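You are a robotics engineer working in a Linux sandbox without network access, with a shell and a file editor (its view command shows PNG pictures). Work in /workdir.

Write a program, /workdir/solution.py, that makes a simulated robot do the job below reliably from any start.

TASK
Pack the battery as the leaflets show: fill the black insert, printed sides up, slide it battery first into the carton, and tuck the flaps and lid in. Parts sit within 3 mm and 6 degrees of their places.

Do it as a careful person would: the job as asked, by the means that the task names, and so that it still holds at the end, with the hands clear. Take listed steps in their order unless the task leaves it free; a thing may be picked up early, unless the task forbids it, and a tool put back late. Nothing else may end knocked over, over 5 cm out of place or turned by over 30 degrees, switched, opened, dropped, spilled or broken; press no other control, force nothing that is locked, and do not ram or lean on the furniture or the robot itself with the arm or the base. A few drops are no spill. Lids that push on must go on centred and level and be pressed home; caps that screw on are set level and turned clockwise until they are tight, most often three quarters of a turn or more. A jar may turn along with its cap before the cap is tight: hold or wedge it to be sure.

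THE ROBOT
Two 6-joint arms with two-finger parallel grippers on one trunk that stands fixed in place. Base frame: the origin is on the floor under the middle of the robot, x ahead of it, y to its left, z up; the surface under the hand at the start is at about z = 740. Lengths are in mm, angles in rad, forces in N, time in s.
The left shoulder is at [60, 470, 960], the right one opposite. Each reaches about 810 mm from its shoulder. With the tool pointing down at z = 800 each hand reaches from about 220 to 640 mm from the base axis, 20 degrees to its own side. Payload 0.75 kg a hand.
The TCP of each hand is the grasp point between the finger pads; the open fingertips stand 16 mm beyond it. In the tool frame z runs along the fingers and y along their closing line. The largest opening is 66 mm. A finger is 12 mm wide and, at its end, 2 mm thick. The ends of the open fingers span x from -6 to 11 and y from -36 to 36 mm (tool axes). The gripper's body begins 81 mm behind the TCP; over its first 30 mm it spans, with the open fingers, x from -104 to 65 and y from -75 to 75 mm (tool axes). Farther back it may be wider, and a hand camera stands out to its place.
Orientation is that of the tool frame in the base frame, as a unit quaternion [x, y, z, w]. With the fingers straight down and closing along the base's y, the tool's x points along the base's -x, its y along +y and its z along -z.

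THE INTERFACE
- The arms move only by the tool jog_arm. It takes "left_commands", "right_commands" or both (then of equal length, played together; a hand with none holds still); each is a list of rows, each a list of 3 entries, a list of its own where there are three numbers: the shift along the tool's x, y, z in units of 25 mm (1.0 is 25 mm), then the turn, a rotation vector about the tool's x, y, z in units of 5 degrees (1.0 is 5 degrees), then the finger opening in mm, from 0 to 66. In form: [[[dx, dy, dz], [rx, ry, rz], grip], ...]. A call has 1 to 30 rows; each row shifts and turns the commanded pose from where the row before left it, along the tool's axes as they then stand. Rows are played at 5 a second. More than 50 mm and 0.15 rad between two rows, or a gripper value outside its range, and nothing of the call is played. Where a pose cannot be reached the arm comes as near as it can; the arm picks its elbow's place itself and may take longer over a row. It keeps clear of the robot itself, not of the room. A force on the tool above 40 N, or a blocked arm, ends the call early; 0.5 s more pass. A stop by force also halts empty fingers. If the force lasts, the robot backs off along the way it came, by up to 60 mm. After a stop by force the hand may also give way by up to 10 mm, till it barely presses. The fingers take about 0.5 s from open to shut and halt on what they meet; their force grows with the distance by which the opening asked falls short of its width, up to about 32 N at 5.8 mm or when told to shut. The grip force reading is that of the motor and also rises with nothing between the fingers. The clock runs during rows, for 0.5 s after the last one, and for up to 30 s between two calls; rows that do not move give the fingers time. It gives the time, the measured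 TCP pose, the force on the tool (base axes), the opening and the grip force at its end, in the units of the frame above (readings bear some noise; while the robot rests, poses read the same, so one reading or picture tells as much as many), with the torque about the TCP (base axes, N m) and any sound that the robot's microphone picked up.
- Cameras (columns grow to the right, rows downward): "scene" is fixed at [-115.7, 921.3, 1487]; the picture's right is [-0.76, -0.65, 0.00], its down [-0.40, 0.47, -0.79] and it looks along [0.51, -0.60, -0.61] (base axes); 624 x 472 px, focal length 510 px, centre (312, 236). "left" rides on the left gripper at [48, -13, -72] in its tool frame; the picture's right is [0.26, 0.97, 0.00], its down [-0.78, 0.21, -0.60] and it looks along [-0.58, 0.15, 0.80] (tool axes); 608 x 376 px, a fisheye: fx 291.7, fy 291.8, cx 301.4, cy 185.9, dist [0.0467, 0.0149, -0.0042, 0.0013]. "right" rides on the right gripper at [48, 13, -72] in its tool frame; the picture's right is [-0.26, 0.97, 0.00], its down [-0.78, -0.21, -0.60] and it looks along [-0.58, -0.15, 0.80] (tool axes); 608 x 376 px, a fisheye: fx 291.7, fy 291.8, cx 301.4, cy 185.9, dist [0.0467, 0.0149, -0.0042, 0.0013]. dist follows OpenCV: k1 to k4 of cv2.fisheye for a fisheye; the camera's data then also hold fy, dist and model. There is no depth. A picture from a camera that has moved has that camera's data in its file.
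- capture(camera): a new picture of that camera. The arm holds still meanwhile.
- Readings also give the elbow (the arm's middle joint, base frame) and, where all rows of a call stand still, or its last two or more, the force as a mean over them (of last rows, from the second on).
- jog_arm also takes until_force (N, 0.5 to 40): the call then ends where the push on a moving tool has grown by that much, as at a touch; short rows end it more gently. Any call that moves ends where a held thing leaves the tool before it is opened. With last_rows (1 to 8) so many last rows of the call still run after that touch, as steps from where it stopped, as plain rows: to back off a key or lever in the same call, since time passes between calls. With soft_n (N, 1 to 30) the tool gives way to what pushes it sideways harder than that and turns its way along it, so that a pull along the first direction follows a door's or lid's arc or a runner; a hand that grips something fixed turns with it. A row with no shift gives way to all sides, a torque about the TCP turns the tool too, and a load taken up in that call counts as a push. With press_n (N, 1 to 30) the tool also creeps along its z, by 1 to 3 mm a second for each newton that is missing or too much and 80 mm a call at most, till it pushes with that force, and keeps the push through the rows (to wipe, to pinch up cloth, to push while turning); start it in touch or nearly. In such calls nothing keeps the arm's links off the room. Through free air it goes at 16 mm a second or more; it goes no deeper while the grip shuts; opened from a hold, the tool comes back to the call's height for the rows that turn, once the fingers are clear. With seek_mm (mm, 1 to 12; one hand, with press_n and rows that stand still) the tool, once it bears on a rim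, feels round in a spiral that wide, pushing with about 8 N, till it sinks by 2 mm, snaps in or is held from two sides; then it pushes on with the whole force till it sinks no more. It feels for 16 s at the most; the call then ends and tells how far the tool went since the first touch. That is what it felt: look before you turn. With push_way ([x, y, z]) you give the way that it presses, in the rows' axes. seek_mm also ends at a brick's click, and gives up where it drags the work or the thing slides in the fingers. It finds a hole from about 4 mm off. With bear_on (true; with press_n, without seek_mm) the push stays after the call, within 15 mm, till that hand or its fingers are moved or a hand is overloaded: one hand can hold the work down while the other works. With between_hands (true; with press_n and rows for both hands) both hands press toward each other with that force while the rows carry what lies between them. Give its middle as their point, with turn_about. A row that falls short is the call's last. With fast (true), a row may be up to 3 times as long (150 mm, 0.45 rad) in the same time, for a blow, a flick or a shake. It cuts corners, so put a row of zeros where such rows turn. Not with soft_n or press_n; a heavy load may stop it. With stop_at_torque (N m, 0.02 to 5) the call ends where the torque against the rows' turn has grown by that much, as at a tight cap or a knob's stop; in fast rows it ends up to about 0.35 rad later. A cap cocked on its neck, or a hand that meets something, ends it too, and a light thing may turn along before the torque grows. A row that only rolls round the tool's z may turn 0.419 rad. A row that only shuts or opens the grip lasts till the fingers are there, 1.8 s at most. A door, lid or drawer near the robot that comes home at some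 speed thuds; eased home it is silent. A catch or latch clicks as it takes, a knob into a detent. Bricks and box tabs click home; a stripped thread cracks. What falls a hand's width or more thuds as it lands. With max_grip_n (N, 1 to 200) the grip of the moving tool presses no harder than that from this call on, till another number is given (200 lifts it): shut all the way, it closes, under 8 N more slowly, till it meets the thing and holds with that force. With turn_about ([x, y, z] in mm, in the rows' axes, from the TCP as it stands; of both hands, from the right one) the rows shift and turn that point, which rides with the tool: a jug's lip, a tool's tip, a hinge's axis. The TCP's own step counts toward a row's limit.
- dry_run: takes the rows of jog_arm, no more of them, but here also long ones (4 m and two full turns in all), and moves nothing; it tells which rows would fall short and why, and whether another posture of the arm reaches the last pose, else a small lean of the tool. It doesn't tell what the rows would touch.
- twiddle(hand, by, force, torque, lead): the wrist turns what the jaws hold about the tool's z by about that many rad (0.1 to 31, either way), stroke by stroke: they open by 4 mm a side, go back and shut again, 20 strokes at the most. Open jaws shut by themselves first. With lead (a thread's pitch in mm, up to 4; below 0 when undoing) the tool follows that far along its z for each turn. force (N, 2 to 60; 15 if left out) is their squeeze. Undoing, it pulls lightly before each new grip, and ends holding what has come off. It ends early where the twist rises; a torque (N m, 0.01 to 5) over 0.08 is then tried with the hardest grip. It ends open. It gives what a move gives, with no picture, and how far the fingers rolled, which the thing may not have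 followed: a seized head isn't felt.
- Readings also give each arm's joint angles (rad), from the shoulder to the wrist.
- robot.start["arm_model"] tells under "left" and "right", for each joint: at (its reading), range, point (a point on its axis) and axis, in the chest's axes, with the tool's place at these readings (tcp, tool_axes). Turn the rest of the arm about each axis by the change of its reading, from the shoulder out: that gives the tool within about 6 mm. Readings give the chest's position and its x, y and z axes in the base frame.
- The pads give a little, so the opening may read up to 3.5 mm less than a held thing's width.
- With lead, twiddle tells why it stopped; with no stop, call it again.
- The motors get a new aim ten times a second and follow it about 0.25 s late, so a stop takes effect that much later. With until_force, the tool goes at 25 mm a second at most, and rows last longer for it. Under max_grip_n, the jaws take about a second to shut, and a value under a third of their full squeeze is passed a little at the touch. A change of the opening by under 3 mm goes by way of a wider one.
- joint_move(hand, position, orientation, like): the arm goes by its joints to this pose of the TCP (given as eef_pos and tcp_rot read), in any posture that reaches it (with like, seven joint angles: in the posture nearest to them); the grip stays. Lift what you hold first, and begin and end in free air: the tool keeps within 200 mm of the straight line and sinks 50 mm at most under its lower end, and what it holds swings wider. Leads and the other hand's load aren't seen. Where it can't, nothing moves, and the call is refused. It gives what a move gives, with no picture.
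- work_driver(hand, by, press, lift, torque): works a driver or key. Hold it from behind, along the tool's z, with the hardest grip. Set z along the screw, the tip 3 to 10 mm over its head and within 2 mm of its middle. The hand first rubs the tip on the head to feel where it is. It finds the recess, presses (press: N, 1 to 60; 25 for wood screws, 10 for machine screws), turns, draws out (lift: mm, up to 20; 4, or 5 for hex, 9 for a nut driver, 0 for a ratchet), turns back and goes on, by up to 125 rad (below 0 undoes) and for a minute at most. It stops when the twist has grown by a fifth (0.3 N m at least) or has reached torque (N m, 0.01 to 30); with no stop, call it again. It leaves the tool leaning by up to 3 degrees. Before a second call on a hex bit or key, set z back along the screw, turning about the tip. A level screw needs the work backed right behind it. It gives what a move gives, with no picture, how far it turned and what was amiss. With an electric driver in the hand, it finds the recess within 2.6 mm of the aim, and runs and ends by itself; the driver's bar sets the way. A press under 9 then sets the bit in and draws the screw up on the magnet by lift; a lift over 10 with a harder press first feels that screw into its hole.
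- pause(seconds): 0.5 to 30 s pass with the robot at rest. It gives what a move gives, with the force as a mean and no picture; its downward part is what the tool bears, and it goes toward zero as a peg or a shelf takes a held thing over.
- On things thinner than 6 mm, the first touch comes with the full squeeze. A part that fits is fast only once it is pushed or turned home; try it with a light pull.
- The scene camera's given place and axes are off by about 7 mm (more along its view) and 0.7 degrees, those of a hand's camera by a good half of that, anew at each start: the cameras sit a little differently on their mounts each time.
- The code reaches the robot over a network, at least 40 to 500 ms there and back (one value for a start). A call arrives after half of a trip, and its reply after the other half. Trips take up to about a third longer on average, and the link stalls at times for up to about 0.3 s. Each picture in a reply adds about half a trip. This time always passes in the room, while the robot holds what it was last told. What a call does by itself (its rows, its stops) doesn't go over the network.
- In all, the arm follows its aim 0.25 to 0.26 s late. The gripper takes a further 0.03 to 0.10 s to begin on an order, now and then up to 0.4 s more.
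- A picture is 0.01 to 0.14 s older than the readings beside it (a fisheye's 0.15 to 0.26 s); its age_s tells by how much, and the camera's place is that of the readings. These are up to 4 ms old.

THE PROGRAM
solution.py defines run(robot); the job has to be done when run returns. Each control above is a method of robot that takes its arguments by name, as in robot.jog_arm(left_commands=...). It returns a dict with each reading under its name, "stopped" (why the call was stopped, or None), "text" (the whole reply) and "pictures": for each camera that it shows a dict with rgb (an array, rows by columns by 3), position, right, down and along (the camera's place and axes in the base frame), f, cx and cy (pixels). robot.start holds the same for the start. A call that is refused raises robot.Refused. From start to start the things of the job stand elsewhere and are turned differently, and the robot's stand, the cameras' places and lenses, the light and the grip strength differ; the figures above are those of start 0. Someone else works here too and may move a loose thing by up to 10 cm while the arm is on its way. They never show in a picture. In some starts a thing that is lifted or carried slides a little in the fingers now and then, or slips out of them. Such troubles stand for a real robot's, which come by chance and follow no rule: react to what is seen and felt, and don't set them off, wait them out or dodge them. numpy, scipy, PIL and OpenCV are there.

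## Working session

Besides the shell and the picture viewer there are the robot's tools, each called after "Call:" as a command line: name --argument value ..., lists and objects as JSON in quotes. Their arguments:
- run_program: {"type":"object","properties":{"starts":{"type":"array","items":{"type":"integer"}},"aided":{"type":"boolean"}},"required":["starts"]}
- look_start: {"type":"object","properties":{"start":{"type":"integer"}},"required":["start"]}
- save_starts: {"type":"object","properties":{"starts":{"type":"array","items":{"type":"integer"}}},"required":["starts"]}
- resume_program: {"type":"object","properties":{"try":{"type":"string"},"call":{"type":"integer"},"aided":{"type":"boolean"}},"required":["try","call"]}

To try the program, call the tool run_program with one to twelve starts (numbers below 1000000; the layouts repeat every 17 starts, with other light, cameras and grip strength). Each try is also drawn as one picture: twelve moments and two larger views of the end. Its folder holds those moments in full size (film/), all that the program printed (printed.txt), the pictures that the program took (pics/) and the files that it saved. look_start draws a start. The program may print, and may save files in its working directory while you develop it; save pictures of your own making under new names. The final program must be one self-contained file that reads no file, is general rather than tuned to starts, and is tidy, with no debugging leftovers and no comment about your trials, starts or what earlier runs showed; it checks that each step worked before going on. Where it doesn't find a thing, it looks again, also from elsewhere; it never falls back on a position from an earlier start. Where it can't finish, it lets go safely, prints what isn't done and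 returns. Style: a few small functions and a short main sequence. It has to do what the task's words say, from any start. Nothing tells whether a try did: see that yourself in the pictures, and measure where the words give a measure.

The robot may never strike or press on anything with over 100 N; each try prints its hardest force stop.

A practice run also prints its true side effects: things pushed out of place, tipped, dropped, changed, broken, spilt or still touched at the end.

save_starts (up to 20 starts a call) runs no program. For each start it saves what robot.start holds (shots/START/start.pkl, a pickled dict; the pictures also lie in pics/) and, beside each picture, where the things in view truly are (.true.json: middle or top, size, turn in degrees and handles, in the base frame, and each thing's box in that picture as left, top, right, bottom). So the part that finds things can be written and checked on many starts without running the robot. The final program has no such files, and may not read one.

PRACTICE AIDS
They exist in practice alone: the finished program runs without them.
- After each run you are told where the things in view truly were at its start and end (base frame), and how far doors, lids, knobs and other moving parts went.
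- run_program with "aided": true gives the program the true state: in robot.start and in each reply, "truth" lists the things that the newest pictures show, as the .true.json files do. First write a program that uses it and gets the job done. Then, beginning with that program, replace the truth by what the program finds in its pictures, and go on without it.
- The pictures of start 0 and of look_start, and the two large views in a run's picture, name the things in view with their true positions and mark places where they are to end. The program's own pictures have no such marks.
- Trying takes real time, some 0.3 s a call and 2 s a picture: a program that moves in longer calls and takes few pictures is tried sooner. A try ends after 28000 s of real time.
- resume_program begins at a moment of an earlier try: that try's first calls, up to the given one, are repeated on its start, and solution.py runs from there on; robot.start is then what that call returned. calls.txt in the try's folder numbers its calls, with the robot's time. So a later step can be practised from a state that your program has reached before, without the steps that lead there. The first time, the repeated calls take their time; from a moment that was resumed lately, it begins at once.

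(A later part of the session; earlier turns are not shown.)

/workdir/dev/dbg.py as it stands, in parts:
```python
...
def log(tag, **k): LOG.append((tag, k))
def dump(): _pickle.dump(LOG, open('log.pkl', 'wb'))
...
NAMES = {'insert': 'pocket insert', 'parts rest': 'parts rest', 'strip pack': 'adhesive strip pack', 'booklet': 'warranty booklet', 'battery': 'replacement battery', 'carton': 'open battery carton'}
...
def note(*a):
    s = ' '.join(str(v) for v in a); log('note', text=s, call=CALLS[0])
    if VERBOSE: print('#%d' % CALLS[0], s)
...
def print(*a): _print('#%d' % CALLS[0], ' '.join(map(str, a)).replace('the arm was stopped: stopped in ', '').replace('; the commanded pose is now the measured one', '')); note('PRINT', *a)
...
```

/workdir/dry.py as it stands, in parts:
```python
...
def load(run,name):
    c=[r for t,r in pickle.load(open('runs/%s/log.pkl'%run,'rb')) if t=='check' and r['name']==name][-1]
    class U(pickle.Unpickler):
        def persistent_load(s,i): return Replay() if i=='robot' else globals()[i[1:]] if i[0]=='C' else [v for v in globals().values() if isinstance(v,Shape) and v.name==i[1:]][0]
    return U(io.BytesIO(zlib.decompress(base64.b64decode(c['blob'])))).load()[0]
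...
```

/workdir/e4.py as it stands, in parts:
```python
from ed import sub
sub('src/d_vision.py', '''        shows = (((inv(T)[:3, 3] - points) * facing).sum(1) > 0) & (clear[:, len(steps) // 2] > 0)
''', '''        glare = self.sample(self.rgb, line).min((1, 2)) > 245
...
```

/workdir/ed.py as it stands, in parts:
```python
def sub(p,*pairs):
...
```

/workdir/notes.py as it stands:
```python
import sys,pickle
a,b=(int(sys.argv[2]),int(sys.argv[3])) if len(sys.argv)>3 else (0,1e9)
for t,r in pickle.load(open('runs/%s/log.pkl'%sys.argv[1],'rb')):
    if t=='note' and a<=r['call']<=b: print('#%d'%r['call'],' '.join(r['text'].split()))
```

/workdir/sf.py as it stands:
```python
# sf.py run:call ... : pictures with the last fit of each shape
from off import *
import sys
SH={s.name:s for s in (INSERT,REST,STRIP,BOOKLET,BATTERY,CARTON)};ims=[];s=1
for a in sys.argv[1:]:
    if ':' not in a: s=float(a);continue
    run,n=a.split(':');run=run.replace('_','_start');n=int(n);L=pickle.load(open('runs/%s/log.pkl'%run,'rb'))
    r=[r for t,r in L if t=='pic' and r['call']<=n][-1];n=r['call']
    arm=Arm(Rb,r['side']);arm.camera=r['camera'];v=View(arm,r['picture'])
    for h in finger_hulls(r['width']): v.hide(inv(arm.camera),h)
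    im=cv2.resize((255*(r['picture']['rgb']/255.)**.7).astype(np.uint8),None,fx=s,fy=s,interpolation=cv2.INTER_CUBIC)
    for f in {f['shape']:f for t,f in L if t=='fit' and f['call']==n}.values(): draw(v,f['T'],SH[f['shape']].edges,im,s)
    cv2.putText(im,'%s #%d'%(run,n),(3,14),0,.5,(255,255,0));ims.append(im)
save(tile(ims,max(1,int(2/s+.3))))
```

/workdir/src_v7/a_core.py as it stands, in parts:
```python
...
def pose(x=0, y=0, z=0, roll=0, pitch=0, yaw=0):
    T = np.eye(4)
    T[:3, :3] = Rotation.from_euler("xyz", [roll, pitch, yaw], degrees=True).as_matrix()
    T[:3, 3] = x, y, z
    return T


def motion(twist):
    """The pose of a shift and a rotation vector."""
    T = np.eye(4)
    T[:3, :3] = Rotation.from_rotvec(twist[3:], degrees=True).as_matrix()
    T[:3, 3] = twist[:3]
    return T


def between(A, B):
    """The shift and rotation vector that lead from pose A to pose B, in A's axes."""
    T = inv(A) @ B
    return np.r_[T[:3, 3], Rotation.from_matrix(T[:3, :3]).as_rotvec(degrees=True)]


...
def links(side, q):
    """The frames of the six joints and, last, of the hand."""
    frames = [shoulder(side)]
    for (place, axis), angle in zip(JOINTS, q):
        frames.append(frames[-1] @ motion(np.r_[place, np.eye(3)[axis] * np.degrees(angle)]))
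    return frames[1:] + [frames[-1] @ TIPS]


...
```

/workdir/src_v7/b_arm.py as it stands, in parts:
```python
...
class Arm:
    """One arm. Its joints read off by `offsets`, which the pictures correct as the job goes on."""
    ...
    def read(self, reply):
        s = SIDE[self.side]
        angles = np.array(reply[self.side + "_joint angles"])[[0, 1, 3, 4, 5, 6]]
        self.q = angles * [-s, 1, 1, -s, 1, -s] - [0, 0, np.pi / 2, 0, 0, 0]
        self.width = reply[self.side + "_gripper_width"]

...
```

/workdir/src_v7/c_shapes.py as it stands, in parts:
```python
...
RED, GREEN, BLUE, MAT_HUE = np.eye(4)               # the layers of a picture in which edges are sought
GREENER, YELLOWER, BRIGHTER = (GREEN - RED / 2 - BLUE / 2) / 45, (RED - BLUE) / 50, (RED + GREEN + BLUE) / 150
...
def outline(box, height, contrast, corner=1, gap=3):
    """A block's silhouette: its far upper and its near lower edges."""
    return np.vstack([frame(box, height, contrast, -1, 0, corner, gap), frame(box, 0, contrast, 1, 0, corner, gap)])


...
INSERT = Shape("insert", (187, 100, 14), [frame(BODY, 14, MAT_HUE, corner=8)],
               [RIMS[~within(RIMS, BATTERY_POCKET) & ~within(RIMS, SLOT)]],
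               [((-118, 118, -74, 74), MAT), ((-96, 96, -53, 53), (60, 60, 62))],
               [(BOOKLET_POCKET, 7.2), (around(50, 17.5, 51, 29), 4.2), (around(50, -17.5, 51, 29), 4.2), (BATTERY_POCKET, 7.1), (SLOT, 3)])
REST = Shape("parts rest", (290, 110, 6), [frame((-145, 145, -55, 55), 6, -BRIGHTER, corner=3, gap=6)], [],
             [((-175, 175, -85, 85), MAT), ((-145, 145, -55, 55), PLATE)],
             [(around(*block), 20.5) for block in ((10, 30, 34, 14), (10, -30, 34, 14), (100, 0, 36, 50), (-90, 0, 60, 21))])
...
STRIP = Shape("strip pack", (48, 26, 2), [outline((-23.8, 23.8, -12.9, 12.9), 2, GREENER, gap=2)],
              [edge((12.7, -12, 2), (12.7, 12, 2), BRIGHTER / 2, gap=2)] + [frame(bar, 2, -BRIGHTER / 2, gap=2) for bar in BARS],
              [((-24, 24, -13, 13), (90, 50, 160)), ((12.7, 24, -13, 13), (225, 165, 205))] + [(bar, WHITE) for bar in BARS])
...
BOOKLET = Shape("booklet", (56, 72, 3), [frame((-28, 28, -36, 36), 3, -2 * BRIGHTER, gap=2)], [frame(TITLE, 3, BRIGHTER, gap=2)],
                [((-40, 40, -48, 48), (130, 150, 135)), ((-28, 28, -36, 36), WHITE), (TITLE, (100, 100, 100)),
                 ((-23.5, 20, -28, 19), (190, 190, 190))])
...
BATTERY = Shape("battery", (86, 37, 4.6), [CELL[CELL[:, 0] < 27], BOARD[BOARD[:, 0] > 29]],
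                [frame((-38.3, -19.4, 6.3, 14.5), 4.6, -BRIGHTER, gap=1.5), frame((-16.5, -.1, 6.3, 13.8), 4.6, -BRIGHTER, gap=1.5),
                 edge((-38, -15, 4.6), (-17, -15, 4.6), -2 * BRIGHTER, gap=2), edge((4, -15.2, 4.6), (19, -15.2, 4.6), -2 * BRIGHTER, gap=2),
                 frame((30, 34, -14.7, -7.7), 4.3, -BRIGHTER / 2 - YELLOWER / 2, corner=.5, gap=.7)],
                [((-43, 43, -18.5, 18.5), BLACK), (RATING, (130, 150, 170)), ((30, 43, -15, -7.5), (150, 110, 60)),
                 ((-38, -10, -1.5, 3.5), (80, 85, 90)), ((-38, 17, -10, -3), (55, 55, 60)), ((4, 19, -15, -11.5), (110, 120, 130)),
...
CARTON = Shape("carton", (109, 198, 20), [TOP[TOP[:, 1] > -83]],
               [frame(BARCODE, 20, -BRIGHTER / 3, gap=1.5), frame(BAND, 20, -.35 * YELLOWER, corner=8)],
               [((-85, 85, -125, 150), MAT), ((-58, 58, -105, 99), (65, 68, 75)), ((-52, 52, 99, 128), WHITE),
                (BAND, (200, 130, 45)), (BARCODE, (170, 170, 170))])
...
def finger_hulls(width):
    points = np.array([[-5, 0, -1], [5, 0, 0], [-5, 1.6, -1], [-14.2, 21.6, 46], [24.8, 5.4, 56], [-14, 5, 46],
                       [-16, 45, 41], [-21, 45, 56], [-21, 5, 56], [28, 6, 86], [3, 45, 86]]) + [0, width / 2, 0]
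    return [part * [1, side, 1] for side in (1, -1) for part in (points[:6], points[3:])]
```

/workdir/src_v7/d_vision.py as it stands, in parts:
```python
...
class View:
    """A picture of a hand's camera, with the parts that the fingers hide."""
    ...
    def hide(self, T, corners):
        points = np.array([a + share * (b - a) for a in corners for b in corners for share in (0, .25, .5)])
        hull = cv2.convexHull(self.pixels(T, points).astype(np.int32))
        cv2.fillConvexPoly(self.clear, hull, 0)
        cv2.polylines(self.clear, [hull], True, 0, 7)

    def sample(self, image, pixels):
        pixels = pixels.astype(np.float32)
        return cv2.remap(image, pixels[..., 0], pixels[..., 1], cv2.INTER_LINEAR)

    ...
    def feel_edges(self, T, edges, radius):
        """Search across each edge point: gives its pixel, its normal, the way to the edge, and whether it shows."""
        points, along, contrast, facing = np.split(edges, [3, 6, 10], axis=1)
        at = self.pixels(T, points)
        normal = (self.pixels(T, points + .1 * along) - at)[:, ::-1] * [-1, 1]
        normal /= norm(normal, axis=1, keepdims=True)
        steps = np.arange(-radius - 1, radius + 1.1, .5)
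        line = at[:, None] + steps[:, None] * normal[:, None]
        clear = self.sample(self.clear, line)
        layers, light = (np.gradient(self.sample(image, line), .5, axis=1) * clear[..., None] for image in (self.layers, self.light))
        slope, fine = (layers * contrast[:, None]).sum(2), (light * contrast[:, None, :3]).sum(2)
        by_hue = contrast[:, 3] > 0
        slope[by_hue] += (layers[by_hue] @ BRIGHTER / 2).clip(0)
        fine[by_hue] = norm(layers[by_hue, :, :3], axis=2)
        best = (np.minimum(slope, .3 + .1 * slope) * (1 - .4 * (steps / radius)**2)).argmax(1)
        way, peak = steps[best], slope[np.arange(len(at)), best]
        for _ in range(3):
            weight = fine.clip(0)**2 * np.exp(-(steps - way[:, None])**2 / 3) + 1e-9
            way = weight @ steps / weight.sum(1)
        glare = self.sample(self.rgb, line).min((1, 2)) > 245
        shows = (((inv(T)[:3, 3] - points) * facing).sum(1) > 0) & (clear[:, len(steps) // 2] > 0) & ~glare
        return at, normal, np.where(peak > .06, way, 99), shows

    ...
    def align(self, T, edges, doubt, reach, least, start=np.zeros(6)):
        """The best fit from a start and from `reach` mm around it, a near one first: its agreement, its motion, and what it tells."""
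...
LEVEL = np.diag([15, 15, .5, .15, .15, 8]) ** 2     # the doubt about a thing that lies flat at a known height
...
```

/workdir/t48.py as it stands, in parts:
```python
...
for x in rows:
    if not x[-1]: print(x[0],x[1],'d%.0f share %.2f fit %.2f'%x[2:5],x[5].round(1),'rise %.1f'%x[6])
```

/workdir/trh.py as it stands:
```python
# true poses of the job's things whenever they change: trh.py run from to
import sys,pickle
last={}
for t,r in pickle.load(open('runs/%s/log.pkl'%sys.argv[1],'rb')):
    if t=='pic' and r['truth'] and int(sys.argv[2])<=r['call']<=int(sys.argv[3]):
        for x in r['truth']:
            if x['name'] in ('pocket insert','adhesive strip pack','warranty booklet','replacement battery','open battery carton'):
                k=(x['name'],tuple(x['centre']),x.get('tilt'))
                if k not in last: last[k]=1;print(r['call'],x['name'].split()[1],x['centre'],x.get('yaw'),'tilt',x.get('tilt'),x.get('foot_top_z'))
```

```bash
cd /workdir && python3 notes.py 077_start1083 175 345 | cut -c1-200; python3 trh.py 077_start1083 175 345 | grep -v -e batt -e book -e strip | cut -c1-160; cat lid.py fl.py
```

```text
#175 fingers (66,) w 66.0 [ 0.27 -0.29 0.2 ] F 0.0
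#176 track l insert True 1.00 210/210 [ 0.23 -0.39 -0.37 -0.01 0.15 0.26]
#176 misfit battery True [ 0.4 0.57 1.33 -1.12 -0.75 -0.01] 0.85 80/95
#178 track l carton True 0.96 156/159 [-0.5 -0.77 -0.61 0.03 -0.06 -0.12]
#180 track l carton True 0.98 149/150 [ 0.3 -0.51 -0.16 -0.03 -0.01 0.03]
#183 track l insert True 1.00 176/176 [ 0.83 -0.06 0.56 0.09 -0.19 0.29]
#185 track l insert True 1.00 147/147 [-0. -0.09 0.03 0.02 -0.05 -0.14]
#186 fingers (26,) w 25.9 [-0.49 -1.18 -0.04] F 0.1
#187 settle 0 [ 0.05 -0.12 -0. ] [-0.12 -0.07 0.17]
#191 fingers (10.600000000000001, 200) w 16.0 [-0.03 0.49 0.47] F 26.4
#191 GRASP left insert level [368.99 140.2 739.61 -0.12 -0.23 -92.4 ] grip [ 12.3 0. 9.62 0. 5. -90. ] got [12.25 0.81 11.48]
#193 hold insert w 16.0 1.00 97/97 [-0.11 0.42 0.58 0.33 -0.33 0.06] hand [ 12.43 0.45 10.82 -0.09 4.87 -90.16]
#196 hold insert w 16.0 1.00 98/98 [-0.07 0.07 -0.03 -0.01 0.06 -0.34] hand [ 12.48 0.45 10.86 -0.03 4.89 -89.82]
#198 hold insert w 16.0 0.72 78/97 [ 0.07 0.1 0.02 -0.14 0.09 -0.13] hand [ 12.39 0.35 10.86 0.06 5.02 -89.68]
#198 track l carton True 1.00 60/60 [-0.84 0.29 -0.21 0.01 0.02 -0.1 ]
#200 hold insert w 16.0 0.79 85/100 [-0.45 0.26 2.25 1.67 1.87 -0.06] hand [ 12.55 0.36 9.02 1.93 3.34 -89.48]
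#200 track l carton True 1.00 81/81 [-0.47 0.78 0.34 0.01 0.04 -0.38]
#204 settle 3 [-0.39 -0.7 0.28] [ 0.06 -0.01 0.13]
#216 hold insert w 16.0 1.00 97/97 [ 0.8 -0.46 -2.69 -1.67 -3.32 0.44] hand [ 12.41 0.39 11.03 -1.4 5.03 -90.16]
#218 fingers (21.0,) w 21.0 [ 0.41 -0.19 0.46] F 0.1
#220 fingers (66,) w 65.9 [-0.37 1.06 -0.02] F 0.0
#223 fingers (66,) w 65.9 [ 0.18 -0.19 0.54] F 0.3
#223 PRINT Trying again: the insert catches in the carton's mouth
#224 track l carton True 1.00 68/68 [ 0.43 0.11 0.55 -0.09 0. 0.12]
#224 track l insert True 1.00 203/203 [ 0.35 -0.02 -0.07 0.04 -0.06 -0.08]
#224 track l insert True 1.00 203/203 [-0.02 -0. -0.03 0.04 -0.06 0.01]
#224 ADOPT insert True [371.18 140.71 739.78 0.64 -0.99 -92.14] -> [371.15 140.32 739.98 0. -0.01 -92.23] level
#225 track l carton True 1.00 68/68 [ 0.28 0.13 0.22 -0.04 0.01 0.09]
#225 track l insert True 1.00 205/205 [-0.23 -0.08 -0.21 0.03 -0.04 -0. ]
#225 track l battery True 0.88 84/95 [ 0.1 0.04 0.8 -0.91 1.1 0.18]
#225 track l battery True 0.86 83/95 [-0.02 -0.04 0.02 -0.68 0.26 0.01]
#225 ADOPT battery True [372.22 180.33 747.18 0.23 -0.15 -92.25] -> [372.26 180.22 748. -0.6 0.88 -92.07] astray
#225 track l insert True 1.00 205/205 [-0.04 -0.01 -0.06 0.03 -0.05 0. ]
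#225 misfit battery True [ 0.3 -0.42 0.74 -0.06 0.84 0.14] 0.85 82/95
#226 track l carton True 1.00 67/67 [ 0.19 0.14 0.24 -0.04 0.01 0.06]
#226 track l insert True 1.00 204/204 [-0.36 -0.17 -0.39 0.02 -0.04 0.05]
#226 track l booklet True 1.00 164/164 [-0.02 0.01 -0.46 0.01 0.04 -0.04]
#226 track l booklet True 1.00 164/164 [ 0.05 -0.02 -0.21 0.01 0.01 0. ]
#226 ADOPT booklet True [368.08 90.74 746.65 0.26 0.08 -92.06] -> [368.15 90.65 746.99 0.01 0.01 -92.09] level
#226 track l insert True 1.00 204/204 [-0.03 -0.04 -0.1 0.02 -0.07 0.04]
#226 misfit booklet True [-0.3 -1.05 -0.43 0.27 0.09 0.18] 1.00 164/164
#230 track l insert True 0.95 221/228 [ 0.17 -0.35 1.14 0.18 -0.6 -0.2 ]
#231 fingers (0,) w 0.0 [ 1.6 -0.5 -0.13] F 20.6
#237 fingers (66,) w 66.0 [ 0.21 -1.38 0.29] F 0.1
#238 track l insert True 0.98 230/233 [-1.82 -0.66 -1.1 -0.06 -0.21 -0.3 ]
#238 misfit booklet True [ 0.61 -1.04 0.36 -0.07 -0.92 -0.02] 0.99 152/153
#241 track l carton True 0.99 162/163 [-1.28 0.9 0.75 0.13 0.13 0.28]
#243 track l carton True 0.95 144/148 [-0.03 -0.34 -0.05 -0.02 -0.03 -0.01]
#245 track l insert True 0.91 170/179 [-1.31 -1.09 -0.37 -0.24 0.12 -0.32]
#247 track l insert True 0.95 147/158 [ 0.2 -0.59 0.38 -0.25 0.06 -0.03]
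#248 fingers (26,) w 25.8 [ 1.09 -1.04 -0.11] F 0.0
#259 settle 10 [-0.4 -0.38 0.11] [-0.07 -0.05 -0.08]
#263 fingers (10.600000000000001, 200) w 16.0 [-0.12 0.41 -0.49] F 25.5
#263 GRASP left insert level [369.94 140.5 739.9 0. -0.28 -92.5 ] grip [12.3 0. 9.62 0. 5. 90. ] got [12.25 1.4 10.74]
#265 hold insert w 16.0 1.00 96/96 [-0.17 0.54 -0.25 -0.5 0.02 0.26] hand [12.43 0.71 11. -0.28 4.14 89.64]
#268 hold insert w 16.0 1.00 94/94 [-0.1 0.17 0.25 0.57 -0.09 0.03] hand [12.55 0.64 10.72 -0.18 4.71 89.61]
#268 track l carton True 1.00 87/87 [ 2.07 0.97 -0.59 -0.06 -0.15 0.7 ]
#270 hold insert w 16.0 1.00 94/94 [ 0.02 -0.19 -0.36 -0.87 -0.03 0.06] hand [12.53 0.65 11.09 -0.15 3.84 89.56]
#270 track l carton True 0.97 117/119 [ 0.17 1.54 0.81 0.01 -0.07 0.23]
#272 hold insert w 16.0 0.74 70/94 [-0.03 0.13 0.18 0.48 -0.08 -0.09] hand [12.58 0.63 10.88 -0.07 4.32 89.65]
#272 track l carton True 0.96 122/125 [ 1.43 -0.69 0.56 -0. -0.15 0.18]
#275 settle 2 [-0.62 0.21 0.05] [-0.13 -0.03 0.09]
#276 slide 11 1 [ 0.5 0.73 0.09 0.37 -0.27 -0.02]
#277 slide 45 1 [ 0.07 -0.47 0.74 0.12 -0.12 0.07]
#278 slide 97 1 [ 4. 0.11 -0.22 0.3 -0.15 -0.37]
#280 fingers (21.0,) w 21.0 [ 1.16 -3.12 0.26] F 0.0
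#282 fingers (66,) w 65.8 [-0.67 0.64 0.05] F 0.0
#284 track l insert True 0.85 97/114 [ 1.42 1.1 -0.08 0.03 1.39 -1.04]
#286 track l insert True 0.89 101/113 [-0.25 -0.14 -0.63 -0.08 -0.59 0.09]
#288 track l insert True 0.90 96/106 [ 0.47 -0.71 -0.07 -0.12 0.22 0.05]
#289 fingers (24,) w 24.5 [ 1.28 -0.39 -0.14] F 0.0
#296 settle 6 [-0.36 0.09 0.16] [-0.03 0.41 0.25]
#298 fingers (8.1, 200) w 13.6 [ 1.02 -0.66 0.69] F 25.9
#298 GRASP left insert astray [373.82 335.06 771.62 -0.11 1.04 -91.4 ] grip [86.5 0. 9.62 0. 5. 90. ] got [86.44 2.3 10.2 ]
#300 hold insert w 13.6 0.86 55/64 [ 0.08 0.97 -0.9 -0.44 0.06 0.15] hand [86.36 1.01 11.2 -0.36 4.2 89.89]
#300 track l carton True 0.89 42/47 [-2.27 1.95 -0.01 0.02 0.01 0.04]
#301 slide 160 1 [ 0.59 0.83 0.07 0.12 -0.24 0.18]
#303 fingers (18.6,) w 18.4 [ 0.12 0.29 -0.01] F 0.0
#305 fingers (66,) w 65.7 [ 1.22 -0.35 0.37] F 0.2
#312 track l carton True 0.75 103/128 [-0.26 0.54 0.33 0.02 0.01 -0.01]
#314 jog_arm ['heard: thud']
#317 track l carton True 0.74 130/157 [-0.17 0.28 0.26 -0.07 0.06 -0.11]
#319 jog_arm ['heard: thud']
#322 track l carton True 0.98 112/113 [ 0.47 -0.12 0.44 0.02 -0.02 0.19]
#324 track l carton True 0.94 229/236 [ 0.16 0.39 -0.7 0.08 -0.17 0.28]
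#331 track l carton True 0.93 108/112 [-0.13 -1. 0.48 0.03 0.04 -0.1 ]
#331 band (np.float64(-22.0), np.float64(-4.75))
#334 fingers (66,) w 66.5 [0.01 0.55 0.24] F 0.2
#334 PRINT Trying again: the lid is not tucked in
#336 track l carton True 0.94 230/238 [ 0.31 1.97 -0.87 0.2 -0.12 0.04]
#343 track l carton True 0.93 109/113 [-0.36 -1.96 0.43 0.02 0.02 -0.11]
#343 band (np.float64(-22.0), np.float64(-4.75))
176 insert [368.0, 145.0, 747.0] -92.0 tilt 0 [740.0, 754.0]
193 insert [368.0, 145.0, 756.0] -92.0 tilt 0 [749.0, 763.0]
196 insert [368.0, 202.0, 784.0] -90.0 tilt 0 [777.0, 792.0]
198 insert [369.0, 235.0, 782.0] -90.0 tilt 0 [776.0, 789.0]
200 insert [369.0, 245.0, 781.0] -90.0 tilt 0 [774.0, 788.0]
216 insert [366.0, 144.0, 754.0] -91.0 tilt 4 [740.0, 767.0]
224 insert [369.0, 145.0, 747.0] -92.0 tilt 0 [740.0, 754.0]
238 insert [368.0, 147.0, 747.0] -92.0 tilt 0 [740.0, 754.0]
265 insert [368.0, 146.0, 752.0] -92.0 tilt 0 [745.0, 759.0]
268 insert [369.0, 205.0, 784.0] -91.0 tilt 0 [776.0, 791.0]
270 insert [368.0, 236.0, 780.0] -90.0 tilt 0 [773.0, 787.0]
272 insert [368.0, 246.0, 780.0] -90.0 tilt 1 [773.0, 788.0]
284 insert [368.0, 340.0, 779.0] -91.0 tilt 0 [772.0, 785.0]
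300 insert [368.0, 339.0, 780.0] -90.0 tilt 0 [772.0, 787.0]
312 insert [369.0, 439.0, 779.0] -90.0 tilt 0 [772.0, 785.0]
317 insert [369.0, 440.0, 779.0] -90.0 tilt 0 [772.0, 785.0]
import glob,pickle,sys
for r in sorted(glob.glob('runs/0[012]*/log.pkl'))+sorted(glob.glob('runs/047*/log.pkl'))[:3]:
    try: L=pickle.load(open(r,'rb'))
    except Exception as e: continue
    seq=[]
    for t,d in L:
        tr=d.get('truth') if isinstance(d,dict) else None
        if not tr: continue
        g=lambda n:'/'.join('%.0f'%o['now'] for o in tr if o['name']==n) or '-'
        s='L%s,T%s,F%s'%(g('carton lid'),g('tuck tongue'),g('dust flap'))
        if g('carton lid') not in('-','100') or g('tuck tongue') not in ('-','80'):
            if not seq or seq[-1]!=s: seq.append(s)
    if seq: print(r[5:-8],' '.join(seq)[:600])
import sys,pickle,numpy as np
np.set_printoptions(precision=1,suppress=True,linewidth=200)
for t,r in pickle.load(open('runs/%s/log.pkl'%sys.argv[1],'rb')):
    if t=='follow' and int(sys.argv[2])<=r['call']<=int(sys.argv[3]): print(r['call'],r['side'][0],r['n'],'miss',(r['path'][-1]-r['q'])*1000,'trim',r['trim'][0]*1000)
```

```bash
cd /workdir && cat > ang.py <<'E'
import sys,pickle
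L=pickle.load(open('runs/%s/log.pkl'%sys.argv[1],'rb'));last=None
for t,d in L:
    if t=='pic' and d.get('truth') and int(sys.argv[2])<=d['call']<=int(sys.argv[3]):
        tr=d['truth'];g=lambda n:'/'.join('%.0f@%d'%(o['now'],o['centre'][0]) for o in tr if o['name']==n) or '-'
        s='L%s T%s F%s'%(g('carton lid'),g('tuck tongue'),g('dust flap'))
        if s!=last: print(d['call'],s)
        last=s
E
python3 ang.py 077_start1083 170 345; python3 sf.py 077_1083:196 077_1083:198 077_1083:200 077_1083:243 077_1083:322 077_1083:331
```

```text
176 L100@370 T80@370 F105@426
180 L100@370 T80@370 F105@426/105@314
183 L100@370 T80@370 F105@314/105@426
193 L100@370 T80@370 F105@426
196 L100@370 T80@370 F105@314/105@426
216 L144@369 T80@369 F105@425
224 L144@369 T80@369 F105@313/105@425
238 L144@369 T80@369 F105@425/105@313
241 L144@369 T80@369 F105@425
243 L144@369 T80@369 F105@425/105@313
265 L144@369 T80@369 F105@425
268 L144@369 T80@369 F105@425/105@313
284 L142@369 T80@369 F105@425/105@313
312 L141@369 T80@369 F105@425/105@313
317 L141@369 T80@369 F43@416
322 L141@369 T80@369 F43@322/44@416
324 L141@369 T80@369 F44@416/43@322
331 L141@369 T80@369 F44@416/44@322
343 L141@369 T80@369 F44@322/44@416
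```

View /workdir/v/a.png

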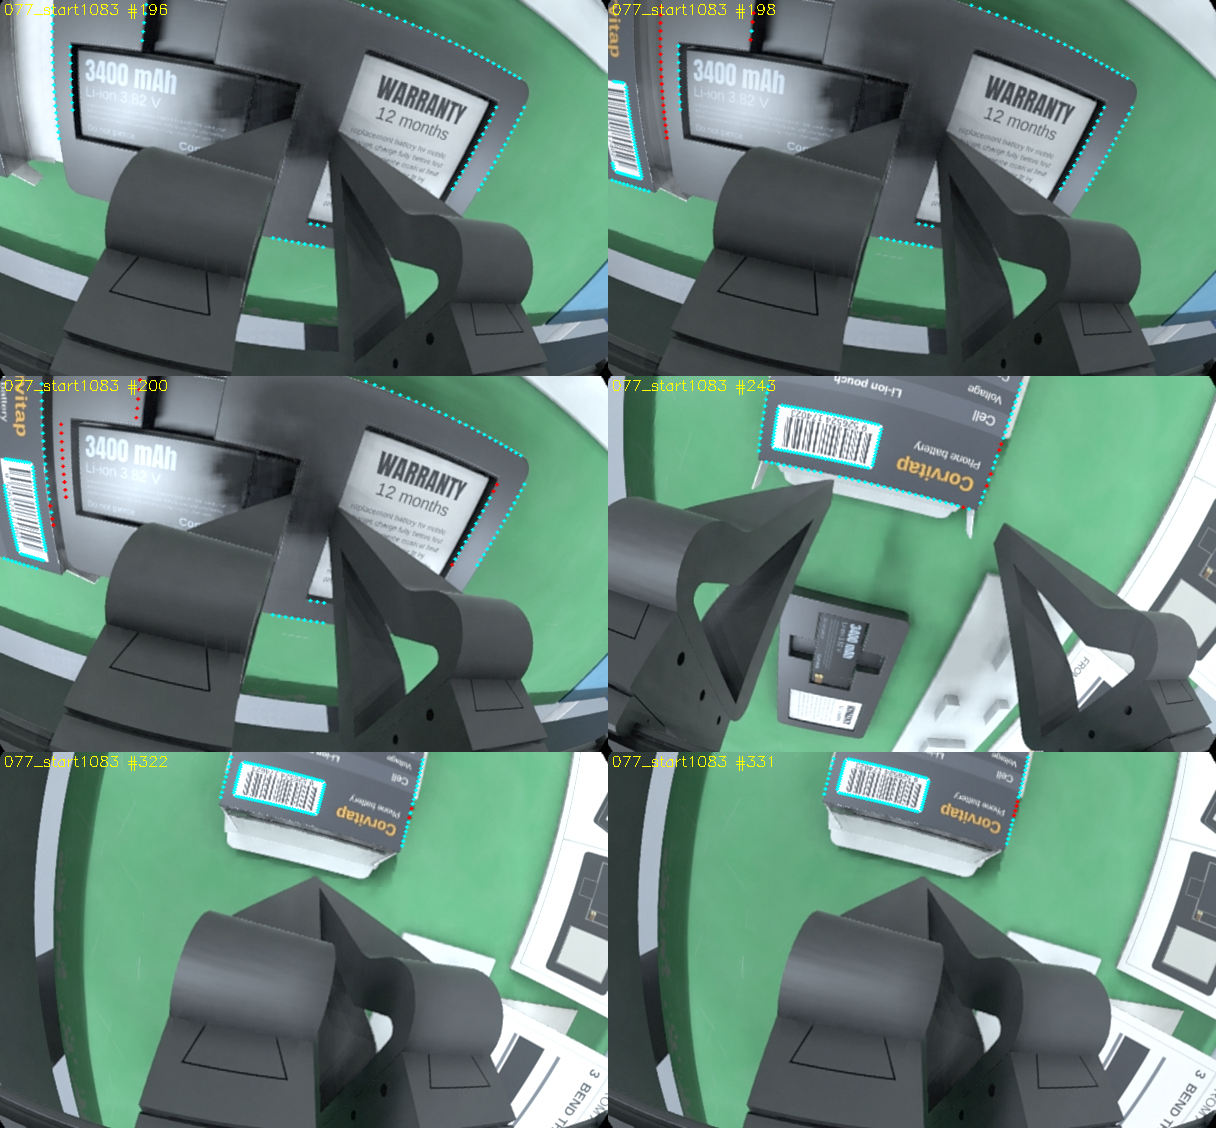

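```bash
cd /workdir && cat > hp3.py <<'E'
from off import *
import sys
L=pickle.load(open('runs/%s/log.pkl'%sys.argv[1],'rb'));off=None
for t,r in L:
    if t=='pic': off=r['offsets']
    if t=='follow' and int(sys.argv[2])<=r['call']<=int(sys.argv[3]):
        e=lambda q:(lambda T:np.r_[T[:3,3],Rotation.from_matrix(T[:3,:3]).as_euler('xyz',degrees=True)].round(1))(links(r['side'],q+off)[-1])
        print(r['call'],'n',r['n'],'goal',e(r['path'][-1]),'got',e(r['q']))
    if t=='call' and int(sys.argv[2])<=r['call']<=int(sys.argv[3]) and len(sys.argv)>4: print('    ',[l for l in r['text'].split('\n') if l.startswith('left_wrist') or l.startswith('left_gripper')])
E
python3 hp3.py 077_start1083 196 220 f; python3 sf.py 077_1083:216 077_1083:224; sed -n 200,220p runs/077_start1083/calls.txt | cut -c1-140
```

```text
     ['left_wrist_force: [4.3, -4.9, -3.5]', 'left_wrist_torque: [0.02, -0.03, 0.06]', 'left_gripper_width: 16.0']
197 n 12 goal [372.5 219.  785.6  -0.    4.9 179.6] got [372.6 217.7 786.3   0.2   5.1 179.6]
     ['left_wrist_force: [2.0, -1.4, -2.1]', 'left_wrist_torque: [0.1, 0.0, -0.13]', 'left_gripper_width: 16.0']
199 n 4 goal [373.  227.8 784.2   0.1   5.1 179.7] got [372.  227.6 784.6  -0.    5.2 179.3]
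     ['left_wrist_force: [0.4, -0.2, -4.0]', 'left_wrist_torque: [-0.02, -0.09, -0.02]', 'left_gripper_width: 16.0']
201 n 6 goal [372.1 227.6 782.3   1.9   3.3 179.9] got [372.  228.6 782.3   1.5   3.4 179.7]
     ['left_wrist_force: [1.0, -0.6, -3.1]', 'left_wrist_torque: [0.01, -0.1, -0.04]', 'left_gripper_width: 16.0']
     ['left_wrist_force: [1.3, -2.1, -2.0]', 'left_wrist_torque: [0.09, 0.01, 0.08]', 'left_gripper_width: 16.0']
     ['left_wrist_force: [-1.1, 0.8, -2.6]', 'left_wrist_torque: [-0.05, 0.05, 0.21]', 'left_gripper_width: 16.0']
     ['left_wrist_force: [3.8, -8.4, 0.3]', 'left_wrist_torque: [0.02, 0.14, 0.15]', 'left_gripper_width: 16.0']
205 n 6 goal [372.3 241.6 782.1   1.9   3.3 179.9] got [370.7 229.8 785.3   3.    3.8 179.5]
     ['left_wrist_force: [1.4, -0.8, -3.5]', 'left_wrist_torque: [-0.03, -0.11, 0.03]', 'left_gripper_width: 16.0']
206 n 3 goal [372.1 223.6 783.6   1.9   3.3 179.9] got [ 370.6  224.8  782.8    1.6    2.9 -179.9]
     ['left_wrist_force: [4.6, -9.8, -0.3]', 'left_wrist_torque: [0.03, 0.11, 0.09]', 'left_gripper_width: 16.0']
207 n 6 goal [372.3 241.6 783.6   1.9   3.3 179.9] got [370.1 230.4 786.8   2.9   3.8 179.3]
     ['left_wrist_force: [-4.0, 2.1, -0.6]', 'left_wrist_torque: [0.09, 0.02, 0.06]', 'left_gripper_width: 16.0']
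208 n 4 goal [372.1 224.1 780.8   1.9   3.3 179.9] got [370.  224.1 781.4   1.8   3.2 179.9]
     ['left_wrist_force: [2.8, -9.0, -2.3]', 'left_wrist_torque: [-0.02, 0.07, 0.11]', 'left_gripper_width: 16.0']
209 n 7 goal [372.3 241.6 780.8   1.9   3.3 179.9] got [369.5 229.8 783.4   2.9   3.6 179.5]
     ['left_wrist_force: [-3.5, 2.7, -0.2]', 'left_wrist_torque: [0.05, 0.06, 0.0]', 'left_gripper_width: 16.0']
210 n 4 goal [372.1 223.6 784.8   1.9   3.3 179.9] got [370.5 225.3 783.9   1.7   3.  179.9]
     ['left_wrist_force: [1.1, -4.6, -1.6]', 'left_wrist_torque: [-0.19, -0.06, -0.03]', 'left_gripper_width: 16.0']
211 n 6 goal [372.3 241.6 784.8   1.9   3.3 179.9] got [371.9 230.3 788.2   2.9   3.8 179.3]
     ['left_wrist_force: [-1.1, 1.3, -2.5]', 'left_wrist_torque: [-0.05, -0.1, -0.08]', 'left_gripper_width: 16.0']
212 n 9 goal [371.9 205.6 782.3   1.9   3.3 179.9] got [371.4 207.8 781.9   1.7   3.1 179.9]
     ['left_wrist_force: [-0.1, 0.6, -2.9]', 'left_wrist_torque: [-0.02, -0.07, -0.05]', 'left_gripper_width: 16.0']
     ['left_wrist_force: [-6.9, 9.2, 0.9]', 'left_wrist_torque: [-0.08, 0.0, -0.08]', 'left_gripper_width: 16.0']
     ['left_wrist_force: [-0.3, -1.5, -1.3]', 'left_wrist_torque: [0.04, -0.14, 0.11]', 'left_gripper_width: 16.0']
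215 n 44 goal [368.4 127.5 758.6   2.1   3.2 178.1] got [367.8 127.4 758.7   2.1   3.  178.2]
     ['left_wrist_force: [0.0, -0.1, 0.7]', 'left_wrist_torque: [0.13, 0.15, -0.05]', 'left_gripper_width: 16.0']
217 n 7 goal [368.9 127.8 751.2  -1.2   4.9 177.5] got [370.3 128.6 751.2  -1.2   4.9 177.4]
     ['left_wrist_force: [-3.9, 4.9, -0.1]', 'left_wrist_torque: [-0.15, -0.03, -0.02]', 'left_gripper_width: 21.0']
     ['left_wrist_force: [0.1, -2.3, -1.8]', 'left_wrist_torque: [0.04, 0.08, 0.01]', 'left_gripper_width: 21.0']
219 n 5 goal [370.7 128.4 776.6  -1.2   4.9 177.5] got [371.  127.  776.4  -1.2   4.7 177.3]
     ['left_wrist_force: [-1.9, 1.6, -1.1]', 'left_wrist_torque: [-0.09, 0.01, -0.14]', 'left_gripper_width: 65.9']
200 310.6 s capture
201 313.1 s jog_arm
202 313.9 s jog_arm
203 314.7 s jog_arm
204 315.4 s jog_arm
205 317.8 s jog_arm
206 319.6 s jog_arm
207 322.0 s jog_arm
208 323.9 s jog_arm
209 326.5 s jog_arm
210 328.5 s jog_arm
211 330.9 s jog_arm
212 333.9 s jog_arm
213 335.0 s jog_arm
214 340.4 s jog_arm
215 345.6 s jog_arm
216 345.7 s capture
217 348.4 s jog_arm
218 349.8 s jog_arm
219 352.0 s jog_arm
220 353.5 s jog_arm
```

```bash
cd /workdir && cat > t50.py <<'E'
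# in-hand fits: which moved the hold a lot with a weak agreement
import glob,pickle,re,numpy as np
n=0
for d in sorted(glob.glob('runs/0[67]*/log.pkl')):
    L=pickle.load(open(d,'rb'));prev=None;k=0
    for t,r in L:
        if t!='note': continue
        x=r['text']
        if x.startswith('GRASP'): k=0
        if x.startswith('hold'):
            k+=1;m=re.match(r'hold (.*) w (\S+) (\S+) (\d+)/(\d+) \[(.*?)\]',x);tw=np.array(m[6].split(),float);f=float(m[3]);n+=1
            if k>1 and (np.linalg.norm(tw[:3])>1.5 or np.linalg.norm(tw[3:])>1.5) and f>.65 and m[1]=='insert': print(d[5:-8],r['call'],k,m[1],f,m[4],m[5],tw)
print(n)
E
python3 t50.py; cat fin.py | head -30
```

```text
070_start66 289 2 insert 0.7 92 136 [-0.02 -1.62 -0.72 -4.9  -0.    0.18]
070_start66 351 2 insert 0.98 116 118 [-0.12 -0.48 -0.74 -2.21 -0.05 -0.02]
077_start1083 200 4 insert 0.79 85 100 [-0.45  0.26  2.25  1.67  1.87 -0.06]
077_start1083 216 5 insert 1.0 97 97 [ 0.8  -0.46 -2.69 -1.67 -3.32  0.44]
592
# last true state of the contents in a run
import sys,glob,pickle
from off import *
for d in sorted(sum([glob.glob('runs/%s_*'%a) for a in sys.argv[1:]],[])):
    last={}
    for t,r in pickle.load(open(d+'/log.pkl','rb')):
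        if t=='pic' and r['truth']:
            ins=[x for x in r['truth'] if x['name']=='pocket insert']
            if not ins or ins[0]['tilt']>1: continue
            i=ins[0];P=inv(pose(*i['centre'][:2],i['centre'][2]-7,yaw=i['yaw']))
            for x in r['truth']:
                if x['name'] in ('adhesive strip pack','warranty booklet','replacement battery'):
                    p=apply(P,x['centre'])
                    if abs(p[1])<50 and abs(p[0])<95: last[x['name'].split()[1][:4]+('' if 'strip' not in x['name'] else '+-'[int(p[1]<0)])]='%d,%d,%d y%d t%d #%d'%(*p.round(),(x['yaw']-i['yaw']+180)%360-180,x['tilt'],r['call'])
    print(d[5:].replace('_start','_'),' | '.join('%s %s'%k for k in sorted(last.items())))
```

```bash
cd /workdir && cat > t51.py <<'E'
# booklet (and other) fits under simulated overexposure
exec(open("dry.py").read().split("PATH=[]")[0])
import sys,os
name=sys.argv[1];SH={s.name:s for s in (INSERT,REST,STRIP,BOOKLET,BATTERY,CARTON)};sh=SH[name]
cache='/tmp/c51_%s.pkl'%name.replace(' ','_')
if not os.path.exists(cache):
    C=[]
    for d in sorted(glob.glob('runs/07*/log.pkl'))+sorted(glob.glob('runs/06[01]*/log.pkl')):
        L=pickle.load(open(d,'rb'));pic=None;note='';k=0
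        for t,r in L:
            if t=='pic': pic=r
            if t=='note': note=r['text']
            if t=='fit' and r['shape']==name and pic['what']==name[:3] and pic['width']>60 and note.startswith('track') and float(note.split('True')[-1].split('False')[-1].split()[0])>.93 and k<2 and (pic['hand']@pic['camera']@r['T'])[2,3]>755:
                C.append((d[5:-8],pic,r['T']));k+=1
    pickle.dump(C,open(cache,'wb'))
C=pickle.load(open(cache,'rb'));print(len(C))
def expose(p,green):
    im=p['rgb'].astype(float);b=cv2.GaussianBlur(im,(0,0),2);g=(b[...,1]>1.25*b[...,0]+5)&(b[...,1]>1.15*b[...,2]+5)
    k=green/np.median(b[g][:,1]) if green else 1
    return dict(p,rgb=(im*k).clip(0,255).astype(np.uint8))
for green in eval(sys.argv[2]):
  for sig in eval(sys.argv[3]):
    rng=np.random.default_rng(0);res=[];bad=[]
    for d,pic,T in C:
        arm=Arm(Rb,pic['side']);arm.camera=pic['camera'];v=View(arm,expose(pic['picture'],green))
        for h in finger_hulls(pic['width']): v.hide(inv(arm.camera),h)
        for _ in range(2):
            T0=T@motion(rng.normal(size=6)*[sig,sig,sig/3,.1,.1,.5])
            f,tw,_=v.align(T0,sh.edges,LEVEL+np.diag([0,0,3,.3,.3,0])**2,12 if norm(T[:3,3])>140 else 5,45)
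            e=between(T,T0@motion(tw));err=norm(e[:2]);res.append((f,err,abs(e[2])))
            if f>.55 and err>3: bad.append('%s#%d:%.2f/%.0f'%(d.replace('_start','_'),pic['call'],f,err))
    R=np.array(res);ok=R[:,0]>.55
    print('green',green,'sig',sig,'good',(ok&(R[:,1]<=3)).sum(),'wrong',(ok&(R[:,1]>3)).sum(),'rejected',(~ok).sum(),'fit %.2f'%np.median(R[:,0]),'err',np.percentile(R[ok,1],[50,90]),'z',np.percentile(R[ok,2],[50,90]),*bad[:5])
E
time python3 t51.py booklet "(0,185,215)" "(1,5)"
python3 - <<'E'
from ed import sub
sub('src/d_vision.py',"glare = self.sample(self.rgb, line).min((1, 2)) > 245","glare = (self.sample(self.rgb, line).min((1, 2)) > 245) & (contrast.sum(1) < 0)")
E
python3 t51.py booklet "(0,185,215)" "(1,5)"
```

```text
36
green 0 sig 1 good 72 wrong 0 rejected 0 fit 0.99 err [0.01 0.04] z [0.03 0.65]
green 0 sig 5 good 63 wrong 4 rejected 5 fit 0.99 err [0.01 0.07] z [0.04 0.59] 070_63#127:0.68/11 070_63#129:0.65/9 077_1028#122:0.58/8 077_1061#129:0.57/10
green 185 sig 1 good 68 wrong 4 rejected 0 fit 0.95 err [0.23 0.61] z [1.9  5.05] 077_1028#120:0.92/13 077_1028#120:0.94/13 077_1036#176:0.95/14 077_1036#176:0.95/14
green 185 sig 5 good 60 wrong 9 rejected 3 fit 0.94 err [ 0.26 10.42] z [1.96 4.81] 070_60#135:0.79/13 070_63#127:0.79/11 070_63#129:0.84/9 070_65#168:0.81/13 071_61#234:0.91/11
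green 215 sig 1 good 53 wrong 19 rejected 0 fit 0.92 err [ 0.36 12.81] z [1.97 6.44] 070_60#133:0.91/14 070_60#133:0.93/14 070_65#166:0.95/13 070_65#166:0.95/13 070_66#179:0.97/10
green 215 sig 5 good 35 wrong 37 rejected 0 fit 0.91 err [ 5.09 15.29] z [1.64 6.39] 070_60#133:0.91/14 070_60#133:0.83/19 070_60#135:0.82/15 070_61#164:0.85/11 070_63#127:0.75/12
36
green 0 sig 1 good 72 wrong 0 rejected 0 fit 0.99 err [0.01 0.04] z [0.03 0.65]
green 0 sig 5 good 63 wrong 4 rejected 5 fit 0.99 err [0.01 0.07] z [0.04 0.59] 070_63#127:0.68/11 070_63#129:0.65/9 077_1028#122:0.58/8 077_1061#129:0.57/10
green 185 sig 1 good 70 wrong 2 rejected 0 fit 0.94 err [0.22 0.57] z [1.9  5.05] 077_1036#176:0.95/14 077_1036#176:0.95/14
green 185 sig 5 good 62 wrong 7 rejected 3 fit 0.94 err [0.26 2.5 ] z [1.96 4.81] 070_60#135:0.74/10 070_63#127:0.70/11 070_63#129:0.80/9 070_65#168:0.74/13 071_62#161:0.57/15
green 215 sig 1 good 69 wrong 3 rejected 0 fit 0.85 err [0.34 0.86] z [1.72 5.61] 070_60#133:0.83/14 077_1036#176:1.00/14 077_1036#176:1.00/14
green 215 sig 5 good 60 wrong 11 rejected 1 fit 0.83 err [0.49 9.07] z [1.58 5.43] 070_60#133:0.83/19 070_60#135:0.69/8 070_63#127:0.62/12 070_63#129:0.73/9 070_65#168:0.73/13
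real	0m26.840s
user	0m26.276s
sys	0m0.506s
```

```bash
cd /workdir && cat > t52.py <<'E'
# how well the rest's edges predict the height of the part on it, in the pictures before a grasp
exec(open("t51.py").read().split("for green in")[0])
models={'top':REST.edges,'outline':outline((-145,145,-55,55),6,-BRIGHTER,3,6),'hue':outline((-145,145,-55,55),6,MAT_HUE,3,6)}
for green in (0,215):
  for m,edges in models.items():
    res=[]
    for d,pic,T in C:
        arm=Arm(Rb,pic['side']);arm.camera=pic['camera'];v=View(arm,expose(pic['picture'],green))
        for h in finger_hulls(pic['width']): v.hide(inv(arm.camera),h)
        tr=[t for t in pic['truth'] if t['name']=='parts rest'];tb=[t for t in pic['truth'] if t['name']==NAMES[name]]
        if not tr or not tb: continue
        R=pose(*tr[0]['centre'][:2],740,yaw=tr[0]['yaw']);B=pose(*tb[0]['centre'][:2],760.5,yaw=tb[0]['yaw'])
        T0=T@inv(B)@R
        f,tw,_=v.align(T0,edges,np.diag([4,4,4,.3,.3,1])**2,5,45)
        if f>.55: res.append(np.r_[f,between(inv(R)@B,inv(T0@motion(tw))@T)[:3],norm(T[:3,3])])
    R=np.array(res)
    for near in (0,1):
        S=R[(R[:,4]<135)==near];print(green,m,'near' if near else 'far ',len(S),'fit %.2f'%np.median(S[:,0]),'mean',S[:,1:4].mean(0),'sd',S[:,1:4].std(0))
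E
python3 t52.py booklet
```

```text
36
0 top far  22 fit 0.93 mean [0.04 0.04 0.99] sd [0.37 0.46 0.3 ]
0 top near 14 fit 0.82 mean [ 0.17 -0.06  0.7 ] sd [0.43 0.46 0.24]
0 outline far  22 fit 0.93 mean [0.03 0.02 1.02] sd [0.37 0.46 0.31]
0 outline near 14 fit 0.82 mean [ 0.17 -0.06  0.7 ] sd [0.43 0.46 0.24]
0 hue far  22 fit 0.90 mean [ 0.01 -0.05  0.28] sd [0.37 0.42 0.39]
0 hue near 14 fit 0.82 mean [ 0.15 -0.12  0.32] sd [0.44 0.45 0.17]
215 top far  22 fit 0.95 mean [ 0.    0.   -0.33] sd [0.41 0.46 0.47]
215 top near 14 fit 0.85 mean [ 0.14 -0.06  0.1 ] sd [0.44 0.48 0.14]
215 outline far  22 fit 0.95 mean [-0.   -0.02 -0.31] sd [0.41 0.44 0.48]
215 outline near 14 fit 0.85 mean [ 0.14 -0.06  0.1 ] sd [0.44 0.48 0.14]
215 hue far  22 fit 0.90 mean [-0.02 -0.06 -0.67] sd [0.42 0.43 0.61]
215 hue near 14 fit 0.83 mean [ 0.13 -0.1  -0.08] sd [0.44 0.47 0.14]
```

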